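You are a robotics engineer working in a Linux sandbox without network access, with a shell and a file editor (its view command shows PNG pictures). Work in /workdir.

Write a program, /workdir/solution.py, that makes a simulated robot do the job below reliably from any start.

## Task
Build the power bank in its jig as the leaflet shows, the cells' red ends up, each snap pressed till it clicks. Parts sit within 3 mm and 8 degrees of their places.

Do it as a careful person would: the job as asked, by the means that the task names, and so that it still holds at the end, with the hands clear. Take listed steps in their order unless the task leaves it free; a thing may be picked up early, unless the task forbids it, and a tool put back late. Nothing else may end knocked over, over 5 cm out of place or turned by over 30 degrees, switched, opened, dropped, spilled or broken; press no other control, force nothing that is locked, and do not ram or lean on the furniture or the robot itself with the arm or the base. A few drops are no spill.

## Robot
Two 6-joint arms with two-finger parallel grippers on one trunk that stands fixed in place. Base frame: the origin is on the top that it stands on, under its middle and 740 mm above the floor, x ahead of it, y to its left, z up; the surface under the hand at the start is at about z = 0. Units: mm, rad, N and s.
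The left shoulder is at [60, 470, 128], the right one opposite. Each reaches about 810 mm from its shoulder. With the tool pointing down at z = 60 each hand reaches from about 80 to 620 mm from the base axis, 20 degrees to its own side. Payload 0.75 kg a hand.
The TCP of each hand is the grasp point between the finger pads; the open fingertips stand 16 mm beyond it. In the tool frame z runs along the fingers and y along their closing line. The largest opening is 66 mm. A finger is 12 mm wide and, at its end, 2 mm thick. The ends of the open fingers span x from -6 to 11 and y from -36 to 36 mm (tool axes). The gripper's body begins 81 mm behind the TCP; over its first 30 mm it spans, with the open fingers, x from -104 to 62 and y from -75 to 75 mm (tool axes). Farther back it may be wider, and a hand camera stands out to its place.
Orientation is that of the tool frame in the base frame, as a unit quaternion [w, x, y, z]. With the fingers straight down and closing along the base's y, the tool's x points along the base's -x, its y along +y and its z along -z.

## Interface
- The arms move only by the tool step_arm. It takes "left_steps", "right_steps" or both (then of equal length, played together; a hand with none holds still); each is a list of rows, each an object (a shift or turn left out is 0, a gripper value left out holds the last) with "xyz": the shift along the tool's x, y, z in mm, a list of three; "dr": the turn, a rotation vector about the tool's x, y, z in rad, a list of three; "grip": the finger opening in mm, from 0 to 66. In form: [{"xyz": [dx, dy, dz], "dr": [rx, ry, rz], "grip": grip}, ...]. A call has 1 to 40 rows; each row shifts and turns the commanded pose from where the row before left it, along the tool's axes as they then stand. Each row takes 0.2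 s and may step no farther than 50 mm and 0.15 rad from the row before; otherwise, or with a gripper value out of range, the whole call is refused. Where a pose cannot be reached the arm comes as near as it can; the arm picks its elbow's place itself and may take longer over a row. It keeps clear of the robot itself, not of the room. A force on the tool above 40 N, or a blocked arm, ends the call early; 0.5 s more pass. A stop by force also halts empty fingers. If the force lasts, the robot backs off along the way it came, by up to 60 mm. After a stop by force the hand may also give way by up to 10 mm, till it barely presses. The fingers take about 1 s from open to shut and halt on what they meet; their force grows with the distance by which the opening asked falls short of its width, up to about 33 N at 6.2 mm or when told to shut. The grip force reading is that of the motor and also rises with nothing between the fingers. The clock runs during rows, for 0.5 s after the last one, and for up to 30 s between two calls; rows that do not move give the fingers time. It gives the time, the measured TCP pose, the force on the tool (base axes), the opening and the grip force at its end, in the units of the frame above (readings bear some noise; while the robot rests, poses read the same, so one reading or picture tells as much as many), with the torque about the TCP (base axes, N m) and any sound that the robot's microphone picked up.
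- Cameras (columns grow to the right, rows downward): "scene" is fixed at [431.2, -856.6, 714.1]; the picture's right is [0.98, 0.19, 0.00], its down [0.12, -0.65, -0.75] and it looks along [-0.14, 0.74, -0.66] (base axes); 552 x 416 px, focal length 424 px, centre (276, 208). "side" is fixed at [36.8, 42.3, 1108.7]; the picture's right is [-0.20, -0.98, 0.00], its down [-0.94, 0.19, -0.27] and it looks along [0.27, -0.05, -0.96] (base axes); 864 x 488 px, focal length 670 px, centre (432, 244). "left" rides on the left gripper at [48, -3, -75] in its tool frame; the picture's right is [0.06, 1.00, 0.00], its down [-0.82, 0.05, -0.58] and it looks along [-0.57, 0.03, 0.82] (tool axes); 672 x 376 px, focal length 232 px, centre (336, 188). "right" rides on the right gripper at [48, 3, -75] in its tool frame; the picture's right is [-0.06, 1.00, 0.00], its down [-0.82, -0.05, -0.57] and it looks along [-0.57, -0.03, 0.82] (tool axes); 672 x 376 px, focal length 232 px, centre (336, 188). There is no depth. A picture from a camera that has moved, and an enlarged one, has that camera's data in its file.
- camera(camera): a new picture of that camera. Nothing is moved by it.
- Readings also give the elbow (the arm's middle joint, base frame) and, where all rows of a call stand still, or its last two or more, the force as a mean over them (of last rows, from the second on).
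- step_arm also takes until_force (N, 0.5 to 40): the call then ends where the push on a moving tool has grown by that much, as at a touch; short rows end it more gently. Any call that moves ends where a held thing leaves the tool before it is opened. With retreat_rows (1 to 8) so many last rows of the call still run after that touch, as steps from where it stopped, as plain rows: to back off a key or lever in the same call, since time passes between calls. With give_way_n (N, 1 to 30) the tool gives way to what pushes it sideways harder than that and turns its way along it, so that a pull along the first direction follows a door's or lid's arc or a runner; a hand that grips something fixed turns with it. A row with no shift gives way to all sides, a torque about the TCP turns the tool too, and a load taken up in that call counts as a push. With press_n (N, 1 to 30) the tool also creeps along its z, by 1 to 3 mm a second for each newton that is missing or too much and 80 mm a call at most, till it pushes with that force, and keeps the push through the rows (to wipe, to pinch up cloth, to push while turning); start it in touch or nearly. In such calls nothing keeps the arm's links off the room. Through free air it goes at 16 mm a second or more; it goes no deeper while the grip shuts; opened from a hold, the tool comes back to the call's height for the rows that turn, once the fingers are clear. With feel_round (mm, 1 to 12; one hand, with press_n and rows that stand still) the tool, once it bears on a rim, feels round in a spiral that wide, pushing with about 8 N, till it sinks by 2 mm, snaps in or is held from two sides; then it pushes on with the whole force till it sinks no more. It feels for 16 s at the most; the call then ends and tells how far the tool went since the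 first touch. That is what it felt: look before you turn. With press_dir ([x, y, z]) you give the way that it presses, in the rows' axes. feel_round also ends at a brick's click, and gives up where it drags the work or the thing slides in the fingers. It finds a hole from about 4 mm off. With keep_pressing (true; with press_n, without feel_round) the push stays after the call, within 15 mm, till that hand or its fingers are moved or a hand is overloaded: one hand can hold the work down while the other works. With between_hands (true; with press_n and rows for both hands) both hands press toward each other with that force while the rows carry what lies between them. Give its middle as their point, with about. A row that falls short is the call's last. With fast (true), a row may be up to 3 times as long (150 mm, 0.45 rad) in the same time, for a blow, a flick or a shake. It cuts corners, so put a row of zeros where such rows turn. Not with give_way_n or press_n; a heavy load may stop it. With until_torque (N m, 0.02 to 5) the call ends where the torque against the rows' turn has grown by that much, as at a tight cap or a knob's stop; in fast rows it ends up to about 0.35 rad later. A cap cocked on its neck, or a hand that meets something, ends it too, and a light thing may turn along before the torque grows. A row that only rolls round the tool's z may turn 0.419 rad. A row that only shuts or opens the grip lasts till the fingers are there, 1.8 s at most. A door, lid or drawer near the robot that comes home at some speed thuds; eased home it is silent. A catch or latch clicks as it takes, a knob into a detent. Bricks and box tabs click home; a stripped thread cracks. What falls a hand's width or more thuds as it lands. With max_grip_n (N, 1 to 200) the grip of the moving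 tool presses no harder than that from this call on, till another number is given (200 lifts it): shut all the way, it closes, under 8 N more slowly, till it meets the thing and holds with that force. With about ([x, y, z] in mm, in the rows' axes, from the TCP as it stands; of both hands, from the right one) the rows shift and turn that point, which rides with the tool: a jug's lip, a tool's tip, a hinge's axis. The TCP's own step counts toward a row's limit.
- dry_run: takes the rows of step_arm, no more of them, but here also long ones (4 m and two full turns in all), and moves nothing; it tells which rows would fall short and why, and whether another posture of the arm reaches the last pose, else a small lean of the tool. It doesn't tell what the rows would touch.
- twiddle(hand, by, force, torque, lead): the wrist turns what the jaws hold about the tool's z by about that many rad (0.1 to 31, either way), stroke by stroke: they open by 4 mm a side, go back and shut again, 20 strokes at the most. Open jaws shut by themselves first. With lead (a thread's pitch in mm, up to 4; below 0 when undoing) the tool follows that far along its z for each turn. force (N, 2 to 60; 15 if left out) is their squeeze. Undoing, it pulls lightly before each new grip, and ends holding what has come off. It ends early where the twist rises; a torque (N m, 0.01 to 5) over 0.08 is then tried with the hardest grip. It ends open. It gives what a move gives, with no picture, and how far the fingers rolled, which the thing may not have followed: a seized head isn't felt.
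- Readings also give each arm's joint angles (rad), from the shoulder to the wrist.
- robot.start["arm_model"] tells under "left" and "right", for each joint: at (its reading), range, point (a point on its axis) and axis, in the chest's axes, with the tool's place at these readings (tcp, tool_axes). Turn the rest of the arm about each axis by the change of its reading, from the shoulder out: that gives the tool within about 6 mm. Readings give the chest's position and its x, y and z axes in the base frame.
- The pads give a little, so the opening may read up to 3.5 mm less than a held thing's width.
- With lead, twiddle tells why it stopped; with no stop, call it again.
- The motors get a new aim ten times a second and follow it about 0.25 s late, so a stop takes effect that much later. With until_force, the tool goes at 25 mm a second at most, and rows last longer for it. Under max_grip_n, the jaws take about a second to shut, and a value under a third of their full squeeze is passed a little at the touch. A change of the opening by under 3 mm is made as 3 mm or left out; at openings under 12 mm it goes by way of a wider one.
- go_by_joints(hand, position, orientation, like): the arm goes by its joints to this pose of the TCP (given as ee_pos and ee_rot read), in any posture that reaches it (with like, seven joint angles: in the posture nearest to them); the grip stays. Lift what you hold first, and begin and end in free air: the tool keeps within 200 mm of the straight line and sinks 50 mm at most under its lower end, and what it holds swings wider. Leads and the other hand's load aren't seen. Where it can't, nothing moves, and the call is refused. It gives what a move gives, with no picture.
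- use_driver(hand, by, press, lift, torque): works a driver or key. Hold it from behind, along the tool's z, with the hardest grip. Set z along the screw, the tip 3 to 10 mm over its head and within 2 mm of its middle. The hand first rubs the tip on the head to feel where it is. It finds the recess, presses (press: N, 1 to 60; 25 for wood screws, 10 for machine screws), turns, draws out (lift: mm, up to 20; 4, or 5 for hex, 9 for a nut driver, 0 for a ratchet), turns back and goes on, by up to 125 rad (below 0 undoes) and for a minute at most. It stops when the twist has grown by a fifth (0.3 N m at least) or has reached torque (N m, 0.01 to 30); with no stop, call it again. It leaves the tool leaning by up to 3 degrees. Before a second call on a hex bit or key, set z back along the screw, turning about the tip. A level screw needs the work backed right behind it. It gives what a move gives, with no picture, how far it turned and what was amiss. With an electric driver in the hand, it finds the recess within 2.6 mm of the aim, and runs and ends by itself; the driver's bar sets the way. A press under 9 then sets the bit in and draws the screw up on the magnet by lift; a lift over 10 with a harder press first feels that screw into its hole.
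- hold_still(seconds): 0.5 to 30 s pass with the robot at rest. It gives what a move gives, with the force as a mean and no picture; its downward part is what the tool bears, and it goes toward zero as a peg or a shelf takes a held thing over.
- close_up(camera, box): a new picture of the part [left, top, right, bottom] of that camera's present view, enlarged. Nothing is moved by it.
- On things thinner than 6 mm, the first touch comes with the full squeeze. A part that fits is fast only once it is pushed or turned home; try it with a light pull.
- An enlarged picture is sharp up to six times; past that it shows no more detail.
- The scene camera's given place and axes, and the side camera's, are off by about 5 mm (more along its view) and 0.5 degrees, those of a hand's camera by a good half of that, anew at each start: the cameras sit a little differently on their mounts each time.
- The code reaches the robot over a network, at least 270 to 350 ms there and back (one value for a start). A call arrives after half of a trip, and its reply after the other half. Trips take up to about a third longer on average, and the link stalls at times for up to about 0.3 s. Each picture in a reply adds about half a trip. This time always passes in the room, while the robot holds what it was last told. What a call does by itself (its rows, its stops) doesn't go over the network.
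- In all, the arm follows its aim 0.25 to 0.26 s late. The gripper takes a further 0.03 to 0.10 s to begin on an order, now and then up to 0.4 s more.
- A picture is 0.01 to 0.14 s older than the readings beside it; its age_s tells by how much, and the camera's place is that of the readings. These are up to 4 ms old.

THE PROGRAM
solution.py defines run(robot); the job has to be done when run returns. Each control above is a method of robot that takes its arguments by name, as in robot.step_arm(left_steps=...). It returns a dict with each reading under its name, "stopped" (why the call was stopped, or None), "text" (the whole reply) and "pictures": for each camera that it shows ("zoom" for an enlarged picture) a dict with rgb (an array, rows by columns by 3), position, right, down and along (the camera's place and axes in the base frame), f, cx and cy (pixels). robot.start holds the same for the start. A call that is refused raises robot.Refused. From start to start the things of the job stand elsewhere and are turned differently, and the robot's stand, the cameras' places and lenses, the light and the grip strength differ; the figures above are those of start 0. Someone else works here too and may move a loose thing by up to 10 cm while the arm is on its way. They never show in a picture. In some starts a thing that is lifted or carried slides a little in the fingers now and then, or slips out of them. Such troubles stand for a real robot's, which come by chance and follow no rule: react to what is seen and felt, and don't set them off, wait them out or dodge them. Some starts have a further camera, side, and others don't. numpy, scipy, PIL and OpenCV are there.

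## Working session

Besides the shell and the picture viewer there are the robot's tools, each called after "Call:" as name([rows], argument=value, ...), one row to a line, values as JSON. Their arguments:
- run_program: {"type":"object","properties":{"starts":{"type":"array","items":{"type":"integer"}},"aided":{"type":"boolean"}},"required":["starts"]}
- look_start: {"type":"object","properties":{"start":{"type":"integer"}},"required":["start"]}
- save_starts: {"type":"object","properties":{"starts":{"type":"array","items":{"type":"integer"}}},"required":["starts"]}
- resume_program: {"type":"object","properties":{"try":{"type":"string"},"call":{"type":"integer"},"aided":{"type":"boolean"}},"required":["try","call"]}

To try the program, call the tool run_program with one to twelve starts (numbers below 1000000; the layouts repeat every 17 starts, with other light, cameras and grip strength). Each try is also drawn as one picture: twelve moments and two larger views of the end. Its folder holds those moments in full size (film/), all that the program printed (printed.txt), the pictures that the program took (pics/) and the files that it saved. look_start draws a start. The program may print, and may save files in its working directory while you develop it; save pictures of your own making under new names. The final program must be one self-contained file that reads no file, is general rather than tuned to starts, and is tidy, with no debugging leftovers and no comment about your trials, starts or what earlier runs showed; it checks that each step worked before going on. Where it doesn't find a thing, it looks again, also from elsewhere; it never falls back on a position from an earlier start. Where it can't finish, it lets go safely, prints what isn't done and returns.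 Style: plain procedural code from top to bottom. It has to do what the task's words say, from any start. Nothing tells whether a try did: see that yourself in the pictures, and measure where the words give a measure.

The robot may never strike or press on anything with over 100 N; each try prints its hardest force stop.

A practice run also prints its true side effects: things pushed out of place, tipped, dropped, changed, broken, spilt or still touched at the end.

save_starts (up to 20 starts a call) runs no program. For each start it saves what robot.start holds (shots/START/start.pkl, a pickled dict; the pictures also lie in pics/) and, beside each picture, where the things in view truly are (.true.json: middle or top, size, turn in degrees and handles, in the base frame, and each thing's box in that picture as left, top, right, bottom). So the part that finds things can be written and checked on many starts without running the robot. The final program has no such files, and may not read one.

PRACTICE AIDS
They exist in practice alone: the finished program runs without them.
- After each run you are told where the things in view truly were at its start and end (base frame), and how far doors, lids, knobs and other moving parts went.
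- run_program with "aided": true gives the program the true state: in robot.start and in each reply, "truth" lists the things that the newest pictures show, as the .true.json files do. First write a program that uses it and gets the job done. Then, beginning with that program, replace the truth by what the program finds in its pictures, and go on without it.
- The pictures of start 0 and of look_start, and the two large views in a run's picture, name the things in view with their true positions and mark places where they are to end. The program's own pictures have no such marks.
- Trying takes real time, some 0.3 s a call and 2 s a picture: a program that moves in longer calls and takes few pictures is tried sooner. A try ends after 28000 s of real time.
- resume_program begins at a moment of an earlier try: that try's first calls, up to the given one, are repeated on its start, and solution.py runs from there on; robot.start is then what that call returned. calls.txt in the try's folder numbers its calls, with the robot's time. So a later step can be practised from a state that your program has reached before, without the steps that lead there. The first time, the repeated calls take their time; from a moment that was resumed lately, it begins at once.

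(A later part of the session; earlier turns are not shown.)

```bash
cd /workdir && cat src/10_geometry.py src/20_shapes.py
```

```text
import itertools
import math

import cv2
import numpy as np
from scipy.optimize import least_squares
from scipy.spatial import ConvexHull
from scipy.spatial.transform import Rotation

cv2.setNumThreads(1)


class Record:
    """A bundle of named values."""

    def __init__(self, **fields):
        vars(self).update(fields)


class Setback(Exception):
    """A step did not go as planned."""


# ---------------------------------------------------------------- poses (4 x 4, mm and rad)

DEG = math.pi / 180
X, Y, Z = np.eye(3)
DOWN = np.diag([-1.0, 1.0, -1.0])
norm = np.linalg.norm


def turn(vector):
    return cv2.Rodrigues(np.asarray(vector, float))[0]


def turn_vector(rotation):
    return Rotation.from_matrix(rotation).as_rotvec()


def frame(position=(0, 0, 0), rotation=None):
    pose = np.eye(4)
    pose[:3, 3] = position
    if rotation is not None:
        pose[:3, :3] = rotation
    return pose


def flat(x, y, z, yaw=0.0):
    return frame((x, y, z), turn(Z * yaw))


def inverse(pose):
    return frame(-pose[:3, :3].T @ pose[:3, 3], pose[:3, :3].T)


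def apply(pose, points):
    return np.asarray(points, float) @ pose[:3, :3].T + pose[:3, 3]


def nudge(pose, change):
    """The pose shifted and turned about its own origin, along the outer axes."""
    return frame(pose[:3, 3] + change[:3], turn(change[3:]) @ pose[:3, :3])


def difference(pose, reference):
    """The change that nudges the reference into the pose."""
    return np.r_[pose[:3, 3] - reference[:3, 3], turn_vector(pose[:3, :3] @ reference[:3, :3].T)]


def raised(pose, height):
    return frame(pose[:3, 3] + Z * height, pose[:3, :3])


def yaw_of(pose):
    return math.atan2(pose[1, 0], pose[0, 0])


def tilt_of(pose):
    return math.acos(np.clip(pose[2, 2], -1, 1))


def unit(vectors):
    return vectors / (norm(vectors, axis=-1, keepdims=True) + 1e-9)


def spread(shift, height, lean, yaw):
    """Standard deviations of a pose, given in mm and degrees."""
    return np.array([shift, shift, height, lean * DEG, lean * DEG, yaw * DEG])


# ---------------------------------------------------------------- shapes made of convex solids

def solid(points, colour, spacing=2.0):
    """A convex solid with its planes and with sample points along its edges."""
    points = np.asarray(points, float)
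    hull = ConvexHull(points)
    planes, plane_of = np.unique(np.round(hull.equations, 6), axis=0, return_inverse=True)
    printed = np.ptp(points[:, 2]) < 0.2
    samples = []
    for corners, neighbours, own in zip(hull.simplices, hull.neighbors, plane_of):
        for k, other in enumerate(plane_of[neighbours]):
            a, b = points[np.delete(corners, k)]
            sides = planes[[own, other], :3]
            if own >= other or (printed and sides[:, 2].max() < 0.9):
                continue
            count = max(1, round(norm(b - a) / spacing))
            for i in range(count):
                samples.append(np.r_[a + (b - a) * (i + 0.5) / count, (b - a) / count, sides.ravel()])
    middle = (points.max(0) + points.min(0)) / 2
    return Record(points=points, planes=planes, colour=np.array(colour, float), samples=np.array(samples),
                  middle=middle, radius=norm(points - middle, axis=1).max())


def prism(outline, bottom, top, colour):
    return solid([(x, y, z) for x, y in outline for z in (bottom, top)], colour)


def block(x, y, length, width, bottom, top, colour, corner=0.0):
    angles = np.linspace(0, math.pi / 2, 5) if corner else [0.0]
    outline = [(x + sx * (length / 2 - corner + corner * math.cos(a)), y + sy * (width / 2 - corner + corner * math.sin(a)))
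               for sx in (-1, 1) for sy in (-1, 1) for a in angles]
    return prism(outline, bottom, top, colour)


def disc(x, y, diameter, bottom, top, colour, bevel=0.0):
    count = 32 if diameter > 10 else 16
    radius = diameter / 2 / math.sqrt(math.cos(math.pi / count))
    rings = [(radius, bottom), (radius, top - bevel), (radius - 0.75 * bevel, top)]
    return solid([(x + r * math.cos(a), y + r * math.sin(a), z) for r, z in rings for a in np.arange(count) * 2 * math.pi / count], colour)


def wall(x, y, heading, length, section, colour):
    """A straight wall that lies from (x, y) toward the heading, with a section of (distance, height) points."""
    return solid(apply(flat(x, y, 0, heading * DEG), [(d, s * length / 2, z) for d, z in section for s in (-1, 1)]), colour)


def rib(x, y, heading, inner, length, z, colour):
    return wall(x, y, heading, length, np.add([(0, 0), (0, 0.3), (0.9, 1.8), (1.6, 1.8), (1.6, 0)], (inner + 0.3, z)), colour)


def shape(*solids):
    points = np.vstack([s.points for s in solids])
    low, high = points.min(0), points.max(0)
    corners = np.array([(x, y, z) for x in (low[0], high[0]) for y in (low[1], high[1]) for z in (low[2], high[2])])
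    return Record(solids=solids, samples=np.vstack([s.samples for s in solids]), low=low, high=high, corners=corners,
                  middle=(low + high) / 2, radius=norm(high - low) / 2)


def part(name, repeats, colour, *solids):
    """A named shape that looks the same so many times in a full turn about its z."""
    model = shape(*solids)
    model.name, model.repeats, model.colour = name, repeats, np.array(colour, float)
    return model


def joined(things, origin):
    """One shape for several things, in the axes of the given pose."""
    solids = []
    for item in things:
        pose = inverse(origin) @ item.pose
        for piece in item.shape.solids:
            samples = (piece.samples.reshape(-1, 4, 3) @ pose[:3, :3].T + np.outer([1, 0, 0, 0], pose[:3, 3])).reshape(-1, 12)
            solids.append(Record(points=apply(pose, piece.points), planes=piece.planes @ inverse(pose), colour=piece.colour,
                                 samples=samples, middle=apply(pose, piece.middle), radius=piece.radius))
    return shape(*solids)


def resting(model, rotation):
    """The pose in which a shape, turned like this, lies on the table at the origin."""
    corners = model.corners @ rotation.T
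    return frame(-np.r_[corners[:, :2].mean(0), corners[:, 2].min()], rotation)


def thing(model, pose):
    return Record(shape=model, pose=pose)


def middle_of(item):
    return apply(item.pose, item.shape.middle)


def corners_of(item):
    return apply(item.pose, item.shape.corners)


def turned(item, yaw):
    """The thing turned about the upright through its middle."""
    middle = middle_of(item)
    return thing(item.shape, frame(middle, turn(Z * yaw)) @ frame(-middle) @ item.pose)


def cast(origin, rays, things):
    """Distance, colour and owner of what each unit ray meets first; the table lies behind everything."""
    distance = np.full(len(rays), 1e4)
    colour = np.tile(np.array(TABLE, float), (len(rays), 1))
    owner = np.full(len(rays), -1)
    for number, item in enumerate(things):
        start = apply(inverse(item.pose), origin)
        local = rays @ item.pose[:3, :3]
        to_middle = item.shape.middle - start
        if (to_middle @ to_middle - (local @ to_middle) ** 2).min() > item.shape.radius ** 2:
            continue
        for piece in item.shape.solids:
            to_middle = piece.middle - start
            near = np.flatnonzero(to_middle @ to_middle - (local @ to_middle) ** 2 < piece.radius ** 2)
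            if not len(near):
                continue
            slope = local[near] @ piece.planes[:, :3].T + 1e-12
            reach = -(piece.planes[:, :3] @ start + piece.planes[:, 3]) / slope
            entries = np.where(slope < 0, reach, -1e9)
            enter, leave = entries.max(1), np.where(slope > 0, reach, 1e9).min(1)
            hit = (enter < leave) & (enter > 0) & (enter < distance[near])
            upward = piece.planes[entries[hit].argmax(1), :3] @ item.pose[2, :3]
            distance[near[hit]], owner[near[hit]] = enter[hit], number
            colour[near[hit]] = piece.colour * (0.62 + 0.38 * np.clip(upward, -0.3, 1))[:, None]
    return distance, colour, owner


# ---------------------------------------------------------------- the things of the job
# Each origin lies in the middle of the underside; x runs to the right of the leaflet's view from above.

TABLE, STEEL, WHITE, BLACK = (120, 155, 125), (175, 175, 172), (205, 202, 190), (28, 28, 28)
GREEN, RED, YELLOW, ORANGE = (45, 130, 62), (185, 52, 45), (200, 182, 78), (190, 100, 48)
PORT, TEAL, PAD, NAVY = (45, 60, 165), (85, 115, 125), (55, 100, 140), (20, 65, 125)
BOARD, GREY, SOOT, CARD = (36, 92, 52), (66, 66, 70), (42, 42, 42), (160, 122, 70)
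SOCKETS = [(21.5 * (i - 1.5), 21.5 * (j - 0.5)) for j in range(2) for i in range(4)]
CORNERS = [(sx, sy) for sx in (-1, 1) for sy in (-1, 1)]
SIDES = (-1, 1)
ROUND = 1000
QUARTERS = (0, 90, 180, 270)


def surround(length, width, section, colour):
    """Four walls round the footprint of the spacers."""
    return [wall(0, 0, heading, length if heading % 180 else width, np.add(section, (23.5 if heading % 180 else 45, 0)), colour)
            for heading in QUARTERS]


JIG = part("jig", 2, STEEL, block(0, 0, 150, 103.8, 0, 6, STEEL, 6),
           *[disc(65 * sx, 42 * sy, 8.6, 6, 8, STEEL) for sx, sy in CORNERS],
           *surround(88, 48, [(6.9, 6), (6.9, 14.5), (16, 14.5), (16, 6)], STEEL),
           *surround(88, 48, [(5.4, 6), (5.4, 12), (6.9, 14.45), (6.9, 6)], SOOT),
           block(0, 0, 100, 57, 6, 10, (50, 50, 50), 4), *surround(94, 51, [(2, 10), (2, 16), (5, 16), (5, 10)], SOOT),
           *surround(93, 50, [(0.5, 10), (0.5, 19.2), (1.6, 21), (1.9, 21), (2.9, 19.2), (2.9, 10)], BLACK),
           *[disc(x, y, 12, 10, 10.1, STEEL) for x, y in SOCKETS])
LOWER = part("lower spacer", 2, SOOT, block(0, 0, 90, 47, 0, 26, GREY),
             *[disc(x, y, 20.9, 26, 26.05, BLACK) for x, y in SOCKETS])
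CELL = part("cell", ROUND, GREEN, disc(0, 0, 18.1, 0, 64.65, GREEN, 1), disc(0, 0, 18.2, 57.4, 61.2, (170, 60, 35)),
            disc(0, 0, 14.7, 64.65, 64.75, WHITE), disc(0, 0, 8, 64.75, 64.9, (150, 150, 148)))
UPPER = part("upper spacer", 2, ORANGE, block(0, 0, 90, 47, 0, 15, ORANGE),
             *[disc(x, y, 6.2, 15, 15.05, STEEL) for x, y in SOCKETS], *[disc(39 * s, 0, 5, 15, 22, ORANGE, 1) for s in SIDES])
PLATE = part("contact plate", 2, YELLOW, block(0, 0, 88, 44, 0, 3, YELLOW),
             *[block(0, 10.75 * s, 68, 6, 3, 3.05, (150, 148, 145)) for s in SIDES],
             *[disc(39 * s, 0, 6.6, 3, 3.05, (90, 85, 75)) for s in SIDES],
             *[rib(0, 17 * s, heading, 30, 6, 3, BLACK) for s in SIDES for heading in (0, 180)],
             *[rib(27 * s, 0, heading, 20, 6, 3, BLACK) for s in SIDES for heading in (90, 270)])
CIRCUIT = part("charging circuit", 1, BOARD, block(0, 0, 60, 40, 0, 2.2, BOARD),
               *[block(-19, 9 * s, 13.8, 7, 2.2, 14.7, (50, 85, 60)) for s in SIDES],
               *[block(-19, 9 * s, 13.8, 7, 14.7, 14.75, STEEL) for s in SIDES],
               *[block(-19, 9 * s, 12, 5.3, 14.75, 14.8, PORT) for s in SIDES],
               block(-2.4, -12.5, 8.5, 8.5, 2.2, 6.3, (72, 72, 72)),
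               *[rib(13, 7, heading, 12, 16, 2.2, BLACK) for heading in (0, 180)],
               *[rib(13 + 9 * s, 7, heading, 8, 6, 2.2, BLACK) for s in SIDES for heading in (90, 270)],
               *[rib(19, -12, heading, 6, 12, 2.2, BLACK) for heading in QUARTERS])
DISPLAY = part("charge display", 1, (50, 58, 60), block(0, 0, 24, 16, 0, 11, WHITE, 1),
               block(0, 0, 22, 14, 11, 11.05, BLACK), block(7.2, -2, 3, 4, 11.05, 11.1, TEAL),
               *[block(x, 0, 5.2, 8.6, 11.05, 11.1, (62, 80, 86), 2) for x in (-5.5, 1)])
EMITTER = part("torch emitter", ROUND, (210, 198, 85), disc(0, 0, 12, 0, 11, STEEL), disc(0, 0, 10, 11, 11.05, (210, 198, 85)))
SLEEVE = part("sleeve", 1, NAVY,
              *[prism([(a * x, s * y) for a in SIDES for x, y in ((48.2, 26.7), (49.4, 27.9), (48, 28.5))], 0, 84, NAVY) for s in SIDES],
              *[prism([(s * x, a * y) for a in SIDES for x, y in ((48.2, 26.7), (49.4, 27.9), (50, 26.5))], 0, 84, NAVY) for s in SIDES])
CAP = part("top cap", 1, SOOT, block(0, 0, 94.6, 51.6, 0, 7, BLACK), block(0, 0, 100, 57, 7, 15, SOOT, 2),
           *[block(-19, 9 * s, 15.2, 8.2, 15.1, 15.2, STEEL) for s in SIDES],
           *[block(-19, 9 * s, 12.4, 5.8, 15.2, 15.3, PORT) for s in SIDES],
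           block(13, 7, 24, 16, 15.1, 15.2, TEAL, 2), disc(19, -12, 11, 15.1, 15.2, (210, 198, 85)),
           *[rib(36, 0, heading, 6.5, 13, 15, SOOT) for heading in QUARTERS])
KNOB = part("red knob", ROUND, RED, disc(0, 0, 13, 0, 7, RED))

TRAY = part("tray", 1, STEEL, block(0, 0, 222, 132, 0, 3, STEEL, 6), block(60, 36.3, 76, 35, 3, 12, PAD),
            block(72.5, -37.7, 50, 30, 3, 12, PAD), block(-59.6, 36, 66, 28, 3, 12, PAD), block(-90.3, -38, 17, 11, 3, 12, PAD),
            block(-40.3, -38, 8.4, 8.4, 3, 12, PAD), block(4.8, -38, 9, 9, 3, 12, PAD))
TRAY.samples = np.vstack([piece.samples for piece in TRAY.solids[:3]])
RACK = part("rack", 2, WHITE, block(0, 0, 186, 85, 0, 19, WHITE),
            *[disc(46.7 * (i - 1.5), 23.35 * s, 19.2, 19, 19.05, (110, 108, 100)) for i in range(4) for s in SIDES])
LEAFLET = part("leaflet", 1, WHITE, solid([(211 * s, y, z) for s in SIDES for y, z in ((0, 0), (150, 259), (153, 0))], WHITE))
CARTON = part("carton", 2, CARD, block(0, 0, 220, 160, 0, 130, CARD))
ARM_BASE = part("arm base", 1, SOOT, disc(0, 0, 236, 0, 6, SOOT), disc(0, 0, 160, 6, 90, SOOT), disc(0, 0, 170, 90, 170, SOOT))
MAST = part("mast", 1, GREY, disc(0, 0, 104, 0, 45, GREY), block(0, 0, 70, 70, 45, 105, GREY),
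            *[solid([(36 - 0.364 * z + 26 * sx, 26 * sy, z) for z in (low, low + 70) for sx, sy in CORNERS], GREY, 20)
              for low in range(100, 600, 70)])

# One finger, in the tool's axes with the jaws shut; the other is its mirror image.
WEDGE = [(9.5, 0, 16), (9.6, 1.5, 16), (-0.2, 0, 16), (-0.2, 1.5, 16),
         (24.5, 7.6, -57.6), (24, 36.2, -57.6), (-28.1, 8.1, -57.6), (-24, 36.2, -57.6)]
KNUCKLE = [(16 + 10.5 * math.cos(a), y, -49 + 10.5 * math.sin(a)) for a in np.arange(12) * math.pi / 6 for y in (7, 29)]
SLIDE = [(x, y, z) for x in (-25, 22) for y in (7.5, 33) for z in (-57.6, -80)]
FINGERS = {side: shape(*[solid(np.array(points) * [1, side, 1], (30, 35, 30)) for points in (WEDGE, KNUCKLE, SLIDE)])
           for side in SIDES}
TIP, GRIP_POINT = np.array([4.6, 0, 16]), np.array([4.6, 0, 10])


def fingers(tool, opening):
    return [thing(FINGERS[side], tool @ frame(Y * side * opening / 2)) for side in SIDES]
```

```bash
cd /workdir && cat src/30_vision.py
```

```text
# ---------------------------------------------------------------- fitting shapes to the edges in pictures

def make_view(picture, pose, gain):
    return Record(rgb=cv2.transform(picture["rgb"], np.diag(gain)), pose=pose, f=picture["f"],
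                  centre=np.array([picture["cx"], picture["cy"]]), fingers=[])


def project(view, points):
    local = apply(inverse(view.pose), points)
    return local[..., :2] / np.maximum(local[..., 2:], 1.0) * view.f + view.centre


def rays_of(view, pixels):
    return unit(np.c_[(pixels - view.centre) / view.f, np.ones(len(pixels))]) @ view.pose[:3, :3].T


def at_height(view, pixels, z):
    rays = rays_of(view, np.atleast_2d(pixels))
    return view.pose[:3, 3] + rays * ((z - view.pose[2, 3]) / np.minimum(rays[:, 2:], -0.05))


def in_picture(view, pixels, margin=3):
    return ((pixels > margin) & (pixels < np.array(view.rgb.shape[1::-1]) - margin)).all(-1)


def pixel_size(view, item):
    return max(apply(inverse(view.pose), middle_of(item))[2], 30.0) / view.f


def cutout(view, item, margin, finest):
    """The part of a picture round a thing, with pixels not much finer than asked for (both in mm)."""
    size, pixels = pixel_size(view, item), project(view, corners_of(item))
    bounds, shrink = np.array(view.rgb.shape[1::-1]), max(1, int(finest / size))
    pad = 1.4 * margin / size + 12 * shrink
    low = np.clip(pixels.min(0) - pad, 0, bounds - 8 * shrink).astype(int)
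    count = np.maximum((np.minimum(pixels.max(0) + pad, bounds) - low) // shrink, 8).astype(int)
    rgb = view.rgb[low[1]:low[1] + count[1] * shrink, low[0]:low[0] + count[0] * shrink]
    return Record(rgb=cv2.resize(rgb, count.tolist(), interpolation=cv2.INTER_AREA).astype(np.float32), pose=view.pose,
                  f=view.f / shrink, centre=(view.centre - low) / shrink, fingers=view.fingers, slopes={})


def read(image, pixels):
    grid = (pixels - 0.5).astype(np.float32)
    return cv2.remap(image, grid[..., 0], grid[..., 1], cv2.INTER_LINEAR, borderMode=cv2.BORDER_CONSTANT)


def slopes(view, blur):
    """Colour steps along columns and rows, relative to the brightness there."""
    blur = 0.8 * 1.5 ** max(0, round(math.log(blur / 0.8, 1.5)))
    if blur not in view.slopes:
        smooth = cv2.GaussianBlur(view.rgb, (0, 0), blur)
        level = cv2.GaussianBlur(view.rgb.mean(2), (0, 0), 2 * blur + 2)[..., None] + 25
        gain = 2.5 * math.hypot(blur, 0.9) / 8 / level
        view.slopes[blur] = [cv2.Sobel(smooth, -1, dx, 1 - dx) * gain for dx in (1, 0)]
    return view.slopes[blur]


def expected_edges(view, item, others, most=700):
    """The edge samples of a thing that should show in a picture, with the colour step across each."""
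    samples = item.shape.samples
    eye = view.pose[:3, 3]
    to_eye = apply(inverse(item.pose), eye) - samples[:, :3]
    first, second = (samples[:, 6:9] * to_eye).sum(1) > 0, (samples[:, 9:] * to_eye).sum(1) > 0
    sharp = (samples[:, 6:9] * samples[:, 9:]).sum(1) < 0.75
    samples = samples[(first != second) | (first & second & sharp)]
    samples = samples[in_picture(view, project(view, apply(item.pose, samples[:, :3])))]
    samples = samples[np.linspace(0, len(samples) - 1, min(most, len(samples))).astype(int)]
    if len(samples) < 8:
        return None
    points = apply(item.pose, samples[:, :3])
    pixels = project(view, points)
    along = project(view, points + samples[:, 3:6] @ item.pose[:3, :3].T) - pixels
    across = unit(along[:, ::-1] * [1, -1])
    depth = norm(points - eye, axis=1)
    sides = np.vstack([pixels + 1.3 * across, pixels - 1.3 * across])
    distance, colour, owner = cast(eye, rays_of(view, sides), [item] + list(others) + view.fingers)
    distance, colour, owner = distance.reshape(2, -1), colour.reshape(2, -1, 3), owner.reshape(2, -1)
    step = (colour[0] - colour[1]) / (colour.mean((0, 2))[:, None] + 25)
    nearer = distance < depth * (1 - 5 / view.f) - 0.5
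    hidden = nearer.all(0) | (nearer & (owner != 0)).any(0)
    shows = ~hidden & (norm(step, axis=1) > 0.25) & (owner == 0).any(0)
    if shows.sum() < 8:
        return None
    return Record(points=samples[shows, :3], across=across[shows], hue=unit(step[shows]),
                  weight=np.minimum(norm(along[shows], axis=1) / 4, 1) * np.minimum(norm(step[shows], axis=1), 1))


def edge_strength(view, edges, pixels, blur):
    """How well the picture shows each edge (rows) at the given pixels (columns), from 0 to 1."""
    by_column, by_row = (read(image, pixels) for image in slopes(view, blur))
    step = by_column * edges.across[:, None, :1] + by_row * edges.across[:, None, 1:]
    fitting = np.einsum("nkc,nc->nk", step, edges.hue.astype(np.float32))
    fitting = np.maximum(1.6 * fitting - 0.6 * norm(step, axis=2), 0)
    return fitting / (fitting + 0.25)


def coarse_search(views, item, others, reach, yaws, step):
    """Slides and turns a thing over the table; gives the pose in which its edges show best."""
    ticks = np.arange(-math.ceil(reach / step), math.ceil(reach / step) + 1) * step
    shifts = np.array([(x, y, 0) for x in ticks for y in ticks if math.hypot(x, y) <= reach + step / 2])
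    views = [cutout(view, item, reach + item.shape.radius * max(np.abs(yaws)), 0.6 * step) for view in views]
    best = (0.0, item.pose)
    for yaw in yaws:
        pose, scores, total = turned(item, yaw).pose, np.zeros(len(shifts)), 3.0
        for view in views:
            edges = expected_edges(view, thing(item.shape, pose), others, most=260 if len(views) == 1 else 130)
            if edges is not None:
                pixels = project(view, apply(pose, edges.points)[:, None] + shifts)
                scores += edges.weight @ edge_strength(view, edges, pixels, 0.7 * step / pixel_size(view, item))
                total += edges.weight.sum()
        if scores.max() / total > best[0]:
            best = (scores.max() / total, nudge(pose, np.r_[shifts[scores.argmax()], 0, 0, 0]))
    return best[1]


def match_edges(view, edges, pose, reach):
    """For each edge sample: how far across it the picture's edge lies (pixels), and how clear that is."""
    offsets = np.linspace(-reach, reach, 2 * min(math.ceil(reach), 12) + 1)
    pixels = project(view, apply(pose, edges.points))
    strength = edge_strength(view, edges, pixels[:, None] + edges.across[:, None] * offsets[:, None], reach / 8)
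    peaks = np.zeros_like(strength)
    inner = strength[:, 1:-1]
    peaks[:, 1:-1] = inner * (inner >= strength[:, :-2]) * (inner > strength[:, 2:])
    best = np.clip((peaks * (1 - 0.5 * (offsets / reach) ** 2)).argmax(1), 1, len(offsets) - 2)
    rows = np.arange(len(best))
    before, at, after = (strength[rows, best + k] for k in (-1, 0, 1))
    between = np.clip((after - before) / (2 * (2 * at - before - after) + 1e-6), -0.5, 0.5)
    return offsets[best] + between * (offsets[1] - offsets[0]), peaks[rows, best]


def edge_jacobian(view, edges, pose):
    points = apply(pose, edges.points)
    local = apply(inverse(view.pose), points)
    pull = np.c_[edges.across, -(edges.across * local[:, :2]).sum(1) / local[:, 2]] * view.f / local[:, 2:]
    pull = pull @ view.pose[:3, :3].T
    return np.c_[pull, np.cross(points - pose[:3, 3], pull)]


def fit(views, item, others, prior, reach=3.0, mean=None):
    """Refines the pose of a thing; gives the pose, the share of its edges that agree, and the covariance.

    prior holds standard deviations (or a covariance) about mean; reach is how far off the edges may be, in mm.
    """
    pose, views = item.pose, [cutout(view, item, 2 * reach, reach / 7) for view in views]
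    mean = pose if mean is None else mean
    stiffness = np.diag(1 / prior ** 2) if prior.ndim == 1 else np.linalg.inv(prior)
    normal, agree, total = stiffness, 0.0, 0.0
    for stage, share in enumerate((1, 0.8, 0.55, 0.35, 0.2, 0, 0)):
        if stage in (0, 3, 5):
            expected = [expected_edges(view, thing(item.shape, pose), others) for view in views]
        found = []
        for view, edges in zip(views, expected):
            if edges is not None:
                size = pixel_size(view, item)
                span = max(share * reach / size, 0.6 / size, 2.5)
                offset, clear = match_edges(view, edges, pose, span)
                found.append((edge_jacobian(view, edges, pose), offset, clear, edges.weight, np.full(len(clear), span)))
        if not found:
            return Record(pose=item.pose, quality=0.0, support=0.0, covariance=np.linalg.inv(stiffness))
        jacobian, offset, clear, weight, span = (np.concatenate(column) for column in zip(*found))
        change, away = np.zeros(6), difference(pose, mean)
        for width in (0.6, 0.4, 0.3, 0.25):
            miss = (offset - jacobian @ change) / (width * span)
            trust = weight * clear * (clear > 0.12) / (1 + miss ** 2) ** 2 / (0.35 * span) ** 2
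            normal = jacobian.T @ (jacobian * trust[:, None]) + stiffness
            change = np.linalg.solve(normal, jacobian.T @ (trust * offset) - stiffness @ away)
        pose = nudge(pose, change)
        agree = weight @ ((clear > 0.2) & (abs(offset - jacobian @ change) < 0.6 * span))
        total = weight.sum()
    return Record(pose=pose, quality=agree / (total + 1), support=agree, covariance=np.linalg.inv(normal))
```

```bash
cd /workdir && cat src/40_arm.py src/50_eyes.py
```

```text
# ---------------------------------------------------------------- the arms
# The joints are read with a fixed error each (offsets) and stop short of their command by their friction (lag).

JOINTS = [0, 1, 3, 4, 5, 6]
USUAL_LAG = {1: np.array([2, 6, 1, 1.5, 4, 2.5]) / 1000, -1: np.array([-2.8, 0, -13, -1.5, -3, -2]) / 1000}
SHOULDER_LAG_PER_MM = {1: -0.019e-3, -1: -0.092e-3}
SHAKE = np.array([8, 0, 0, 0, 14, 0]) / 1000
STIFFNESS = np.array([43, 265, 227, 10.4, 37, 10.4]) * 1000  # N mm for each rad between command and joint


def read_pose(reply, name):
    w, x, y, z = reply[name + "_ee_rot"]
    return frame(reply[name + "_ee_pos"], Rotation.from_quat([x, y, z, w]).as_matrix())


def squared_up(columns):
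    return Rotation.from_matrix(np.array(columns, float).T).as_matrix()


def camera_pose(picture):
    return frame(picture["position"], squared_up([picture["right"], picture["down"], picture["along"]]))


def make_arm(robot, name):
    model, picture = robot.start["arm_model"][name], robot.start["pictures"][name]
    chest = np.array(robot.start["chest position"])
    arm = Record(robot=robot, name=name, zero=np.array(model["at"])[JOINTS], limits=np.array(model["range"])[JOINTS],
                 axes=unit(np.array(model["axis"])[JOINTS]), points=np.array(model["point"])[JOINTS] + chest,
                 tool=frame(chest + model["tcp"], squared_up(model["tool_axes"])),
                 errors=np.zeros(11), offsets=np.zeros(6), flange=np.eye(4), lens=picture, gain=colour_gain(picture),
                 held=None, hold=None, in_hand=None, width=0.0, span=66.0, snaps=0, command=None, sides=np.zeros(6),
                 lag={side: lag.copy() for side, lag in USUAL_LAG.items()})
    arm.joints = arm.zero.copy()
    arm.mount = inverse(read_pose(robot.start, name)) @ camera_pose(picture)
    take_readings(arm, robot.start)
    arm.rest = joints_for(arm, frame(arm.points[1] + (200, 0, 120), DOWN))
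    return arm


def chain(arm, joints):
    """The tool's pose, and the axis and a point of each joint."""
    motion, axes, points = np.eye(4), np.empty((6, 3)), np.empty((6, 3))
    for k in range(6):
        axes[k], points[k] = motion[:3, :3] @ arm.axes[k], apply(motion, arm.points[k])
        rotation = turn(arm.axes[k] * (joints[k] - arm.zero[k]))
        motion = motion @ frame(arm.points[k] - rotation @ arm.points[k], rotation)
    return motion @ arm.tool, axes, points


def jacobian_of(pose, axes, points):
    return np.vstack([np.cross(axes, pose[:3, 3] - points).T, axes.T])


def solve_joints(arm, pose, near):
    """The joint angles for a pose, found from those nearby; None if there are none."""
    joints = np.array(near, float)
    for _ in range(30):
        now, axes, points = chain(arm, joints)
        step = np.linalg.solve(jacobian_of(now, axes, points) + 1e-9 * np.eye(6), difference(pose, now))
        joints += step * min(1, 0.5 / (abs(step).max() + 1e-12))
        if abs(step).max() < 1e-4:
            return joints
    return None


def tool_at(arm, joints):
    """Where the tool truly is when the joints read like this."""
    return chain(arm, joints + arm.offsets)[0] @ arm.flange


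def tool_of(arm):
    return tool_at(arm, arm.joints)


def joints_for(arm, pose, near=None):
    """The readings that put the tool truly at a pose; None if they lie at the edge of the arm's range or beyond."""
    pose = pose @ inverse(arm.flange)
    if near is None:
        wrist = apply(pose, -200 * Z) - arm.points[1]
        if norm(wrist) > 600:
            return None
        joints = solve_joints(arm, pose, [math.atan2(wrist[1], wrist[0]) * arm.axes[0, 2], 0.2, 1.3, 0, 1.5, 0])
        if joints is not None:
            joints[5] = (joints[5] - arm.offsets[5] + math.pi) % (2 * math.pi) - math.pi + arm.offsets[5]
    else:
        joints = solve_joints(arm, pose, near + arm.offsets)
    if joints is None:
        return None
    joints -= arm.offsets
    inside = (joints > arm.limits[:, 0] + 0.06).all() and (joints < arm.limits[:, 1] - 0.06).all()
    return joints if inside and joints[2] > 0.3 and joints[4] > 0.25 else None


def reach_for(arm, pose, near=None):
    joints = joints_for(arm, pose, near)
    if joints is None:
        raise Setback("the %s arm does not reach there" % arm.name)
    return joints


def take_readings(arm, reply):
    angles = np.array(reply[arm.name + "_joint angles"])[JOINTS]
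    joints = solve_joints(arm, read_pose(reply, arm.name), angles)
    arm.joints = angles if joints is None else joints
    arm.opening = reply[arm.name + "_opening"]
    arm.reply = reply


def rows_between(start, goal):
    shift, rotation = goal[:3, 3] - start[:3, 3], turn_vector(start[:3, :3].T @ goal[:3, :3])
    count = max(1, math.ceil(norm(shift) / 48), math.ceil(norm(rotation) / 0.145))
    return [{"xyz": (shift @ start[:3, :3] @ turn(rotation * k / count) / count).tolist(), "dr": (rotation / count).tolist()}
            for k in range(count)]


def ask(arm, control, **arguments):
    """Calls a control of the robot, and counts the snaps that were heard meanwhile."""
    try:
        reply = getattr(arm.robot, control)(**arguments)
    except arm.robot.Refused as refusal:
        arm.command = None
        raise Setback("the robot refused: %s" % refusal)
    arm.snaps += "snap" in str(reply.get("heard"))
    return reply


def has_load(arm):
    return arm.held is not None and arm.opening > arm.width - 5


def play(arm, rows, may_stop=False):
    """Sends rows to the arm; False if the arm did not run them as told."""
    for first in range(0, len(rows), 40):
        reply = ask(arm, "step_arm", **{arm.name + "_steps": rows[first:first + 40]})
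        take_readings(arm, reply)
        stopped = reply["stopped"] or "out of reach" in reply["text"]
        if stopped:
            arm.command = None
        if arm.held is not None and ("left the tool" in str(stopped) or not has_load(arm)):
            name, arm.held = arm.held.shape.name, None
            raise Setback("the %s slipped out of the hand" % name)
        if stopped and not may_stop:
            raise Setback("the %s arm was stopped: %s" % (arm.name, stopped))
        if stopped:
            return False
    return True


def regain_command(arm):
    """Gives the arm an absolute aim, so that later rows start from a known command."""
    pose = chain(arm, arm.joints)[0]
    x, y, z, w = Rotation.from_matrix(pose[:3, :3]).as_quat()
    like = np.insert(arm.joints, 2, 0.0).tolist()
    take_readings(arm, ask(arm, "go_by_joints", hand=arm.name, position=pose[:3, 3].tolist(), orientation=[w, x, y, z], like=like))
    arm.command, arm.sides = pose, np.zeros(6)


def lag_of(arm, joints, sides):
    """How far the command lies from each joint while it moves to the given side."""
    lag = np.where(sides > 0, arm.lag[1], arm.lag[-1])
    lever = norm((chain(arm, joints)[0][:3, 3] - arm.points[1])[:2])
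    lag[1] += SHOULDER_LAG_PER_MM[1 if sides[1] > 0 else -1] * lever
    return lag


def rows_for(arm, commands):
    rows = []
    for command in commands:
        goal = chain(arm, command)[0]
        rows += rows_between(arm.command, goal)
        arm.command = goal
    return rows


def follow(arm, path, free=True):
    """Runs through a list of joint readings, commanding each joint ahead of its aim by its lag."""
    commands, aims, sides = [command_of(arm)], arm.joints.copy(), np.zeros(6)
    for joints in path:
        moving = abs(joints - aims) > 7e-4
        sides = np.where(moving, np.sign(joints - aims), sides)
        lag, slack = lag_of(arm, joints, sides), commands[-1] - aims
        if (abs(lag - slack) * moving).max() > 0.008 and norm(joints - aims) < 0.08:
            commands.append(np.where(moving, aims + 0.85 * lag + 0.15 * slack, commands[-1]))
        commands.append(np.where(moving, joints + lag, commands[-1]))
        travel, aims = joints - arm.joints, np.where(moving, joints, aims)
    arm.sides = np.where(sides == 0, arm.sides, sides)
    send(arm, commands[1:])
    for k in range(6):
        if free and 0.005 < travel[k] * sides[k] < 0.25:
            arm.lag[sides[k]][k] += 0.25 * np.clip(aims[k] - arm.joints[k], -0.01, 0.01)


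def joint_path(arm, start, goal):
    """Joint readings along an even swing of all joints."""
    poses = [tool_at(arm, start + (goal - start) * share) for share in np.linspace(0, 1, 7)]
    steps = np.array([difference(b, a) for a, b in zip(poses, poses[1:])])
    count = math.floor(6 * max(norm(steps[:, :3], axis=1).max() / 40, norm(steps[:, 3:], axis=1).max() / 0.135))
    shares = np.cumsum([0.4] + [1] * count + [0.5, 0.2])
    return [start + (goal - start) * share / shares[-1] for share in shares]


def levers_of(arm, point):
    """How far a point of the tool moves for each rad of each joint."""
    tool, axes, points = chain(arm, arm.joints + arm.offsets)
    return np.cross(axes, apply(tool, point) - points)


def miss_of(arm, tool, point):
    return apply(tool_of(arm), point) - apply(tool, point)


def command_of(arm):
    if arm.command is None:
        regain_command(arm)
    return solve_joints(arm, arm.command, arm.joints)


def send(arm, commands):
    play(arm, rows_for(arm, commands) + [{}])


def move_to(arm, tool, stride=16, free=True):
    """Moves the tool in a straight line."""
    start, path = tool_of(arm), [arm.joints]
    change = difference(tool, start)
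    count = max(1, math.ceil(norm(change[:3]) / stride), math.ceil(norm(change[3:]) / 0.12))
    for k in range(1, count + 1):
        path.append(reach_for(arm, nudge(start, change * k / count), path[-1]))
    follow(arm, path[1:], free)


def trim(arm, tool, point, sideways, upward):
    """Brings a point of the tool within so many mm of its aim, shaking the base and the wrist loose from their friction."""
    play_of = (lag_of(arm, arm.joints, np.ones(6)) - lag_of(arm, arm.joints, -np.ones(6))) / 2
    command = command_of(arm) - arm.sides * play_of * [1, 0.8, 0.8, 1, 1, 1]
    for attempt in range(7):
        levers, change = levers_of(arm, point), np.zeros(6)
        change[[0, 1, 4]] = np.linalg.solve(levers[[0, 1, 4]].T, -miss_of(arm, tool, point))
        height = abs(change[1] * levers[1, 2])
        if norm(change[[0, 4]] @ levers[[0, 4]]) < sideways * (1 + attempt / 8) and height < upward * (1 + attempt / 8):
            break
        command = command + change * (0.8 if attempt else 1) * [1, height > upward, 1, 1, 1, 1]
        shakes = [command + SHAKE * share for share in (1, -0.8, 0.6, -0.45, 0.3, -0.15, 0)]
        if height > upward:
            for shake, lift in zip(shakes, (-play_of[1] - 0.014, -play_of[1] - 0.014, 0, 0.8 * play_of[1], 0.8 * play_of[1])):
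                shake[1] += lift
        send(arm, shakes)
        arm.sides = np.zeros(6)


def sink(arm, point, depth):
    """Lowers a point of the tool by the shoulder alone, which keeps it on a known arc."""
    command, arm.sides[1] = command_of(arm), 1
    start = arm.joints[1] + lag_of(arm, arm.joints, np.ones(6))[1]
    send(arm, [np.r_[command[0], start - share * depth / levers_of(arm, point)[1, 2], command[2:]]
               for share in np.linspace(0, 1, 2 + round(depth / 4))])


def over(arm, tool, point, height):
    """The pose from which the shoulder alone lowers the tool into the given one."""
    return tool_at(arm, reach_for(arm, tool, arm.joints) + np.eye(6)[1] * height / levers_of(arm, point)[1, 2])


def set_grip(arm, opening):
    play(arm, [{"grip": opening}, {}])


def slack_of(arm):
    """The command under which no joint pushes either way."""
    return arm.joints + (lag_of(arm, arm.joints, np.ones(6)) + lag_of(arm, arm.joints, -np.ones(6))) / 2


def press(arm, point, forces):
    """Bears straight down at a point of the tool with each force in turn, till something snaps; then eases off."""
    command_of(arm)
    slack, snaps, give = slack_of(arm), arm.snaps, -levers_of(arm, point)[:, 2] / STIFFNESS
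    for force in forces:
        went = play(arm, rows_for(arm, [slack + give * force] * 3), may_stop=True)
        note("  press", force, apply(tool_of(arm), point), arm.reply[arm.name + "_force"], arm.reply.get("heard"), arm.reply["stopped"])
        if arm.snaps > snaps or not went:
            break
    command_of(arm)
    send(arm, [slack_of(arm)])
    arm.sides = np.zeros(6)

# ---------------------------------------------------------------- looking with the hand cameras

CLEAR_SIGHT = turn(Y * -13 * DEG) @ Z  # in the tool's axes: from the camera past the fingers


def colour_gain(picture):
    """The factors that give the table its usual colour in the pictures of a camera."""
    pixels = picture["rgb"].reshape(-1, 3).astype(np.float32)
    red, green, blue = pixels.T
    table = (green > 1.08 * red) & (green > 1.03 * blue) & (green > 60)
    return np.float32(TABLE) / np.median(pixels[table if table.mean() > 0.03 else green > 60], axis=0)


def place_view(view):
    """Sets where a picture was taken from, by the present calibration of its arm."""
    arm = view.arm
    view.tool = tool_at(arm, view.joints)
    view.pose = view.tool @ arm.mount
    view.fingers = fingers(view.tool, view.opening)
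    return view


def look(arm, points=None):
    """An enlarged picture from the hand's camera: of the given points, or of all that lies past the fingers."""
    size = np.array(arm.lens["rgb"].shape[1::-1])
    middle, half = size * [0.5, 0.29], size * 0.29
    if points is not None:
        whole = Record(pose=tool_of(arm) @ arm.mount, f=arm.lens["f"], centre=np.array([arm.lens["cx"], arm.lens["cy"]]))
        pixels = np.clip(project(whole, points), 0, size)
        half = size / 2 * np.clip((np.ptp(pixels, axis=0) / size).max(), 0.2, 1)
        middle = np.clip((pixels.max(0) + pixels.min(0)) / 2, half, size - half)
    box = np.round(np.r_[middle - half, middle + half]).astype(int).tolist()
    picture = ask(arm, "close_up", camera=arm.name, box=box)["pictures"]["zoom"]
    view = make_view(picture, None, arm.gain)
    view.arm, view.joints, view.opening, view.jig = arm, arm.joints, arm.opening, None
    return place_view(view)


def viewpoint(arm, target, distance, lean, swing=0.0, roll=0.0):
    """The tool's pose for looking at a point from the arm's own side, or from so far round it."""
    away = target - arm.points[1]
    rotation = turn(Z * (math.atan2(away[1], away[0]) + swing)) @ turn(Y * -lean) @ turn(Z * roll) @ turn(Y * 13 * DEG) @ DOWN
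    return frame(target - rotation @ (CLEAR_SIGHT * distance + arm.mount[:3, 3]), rotation)
```

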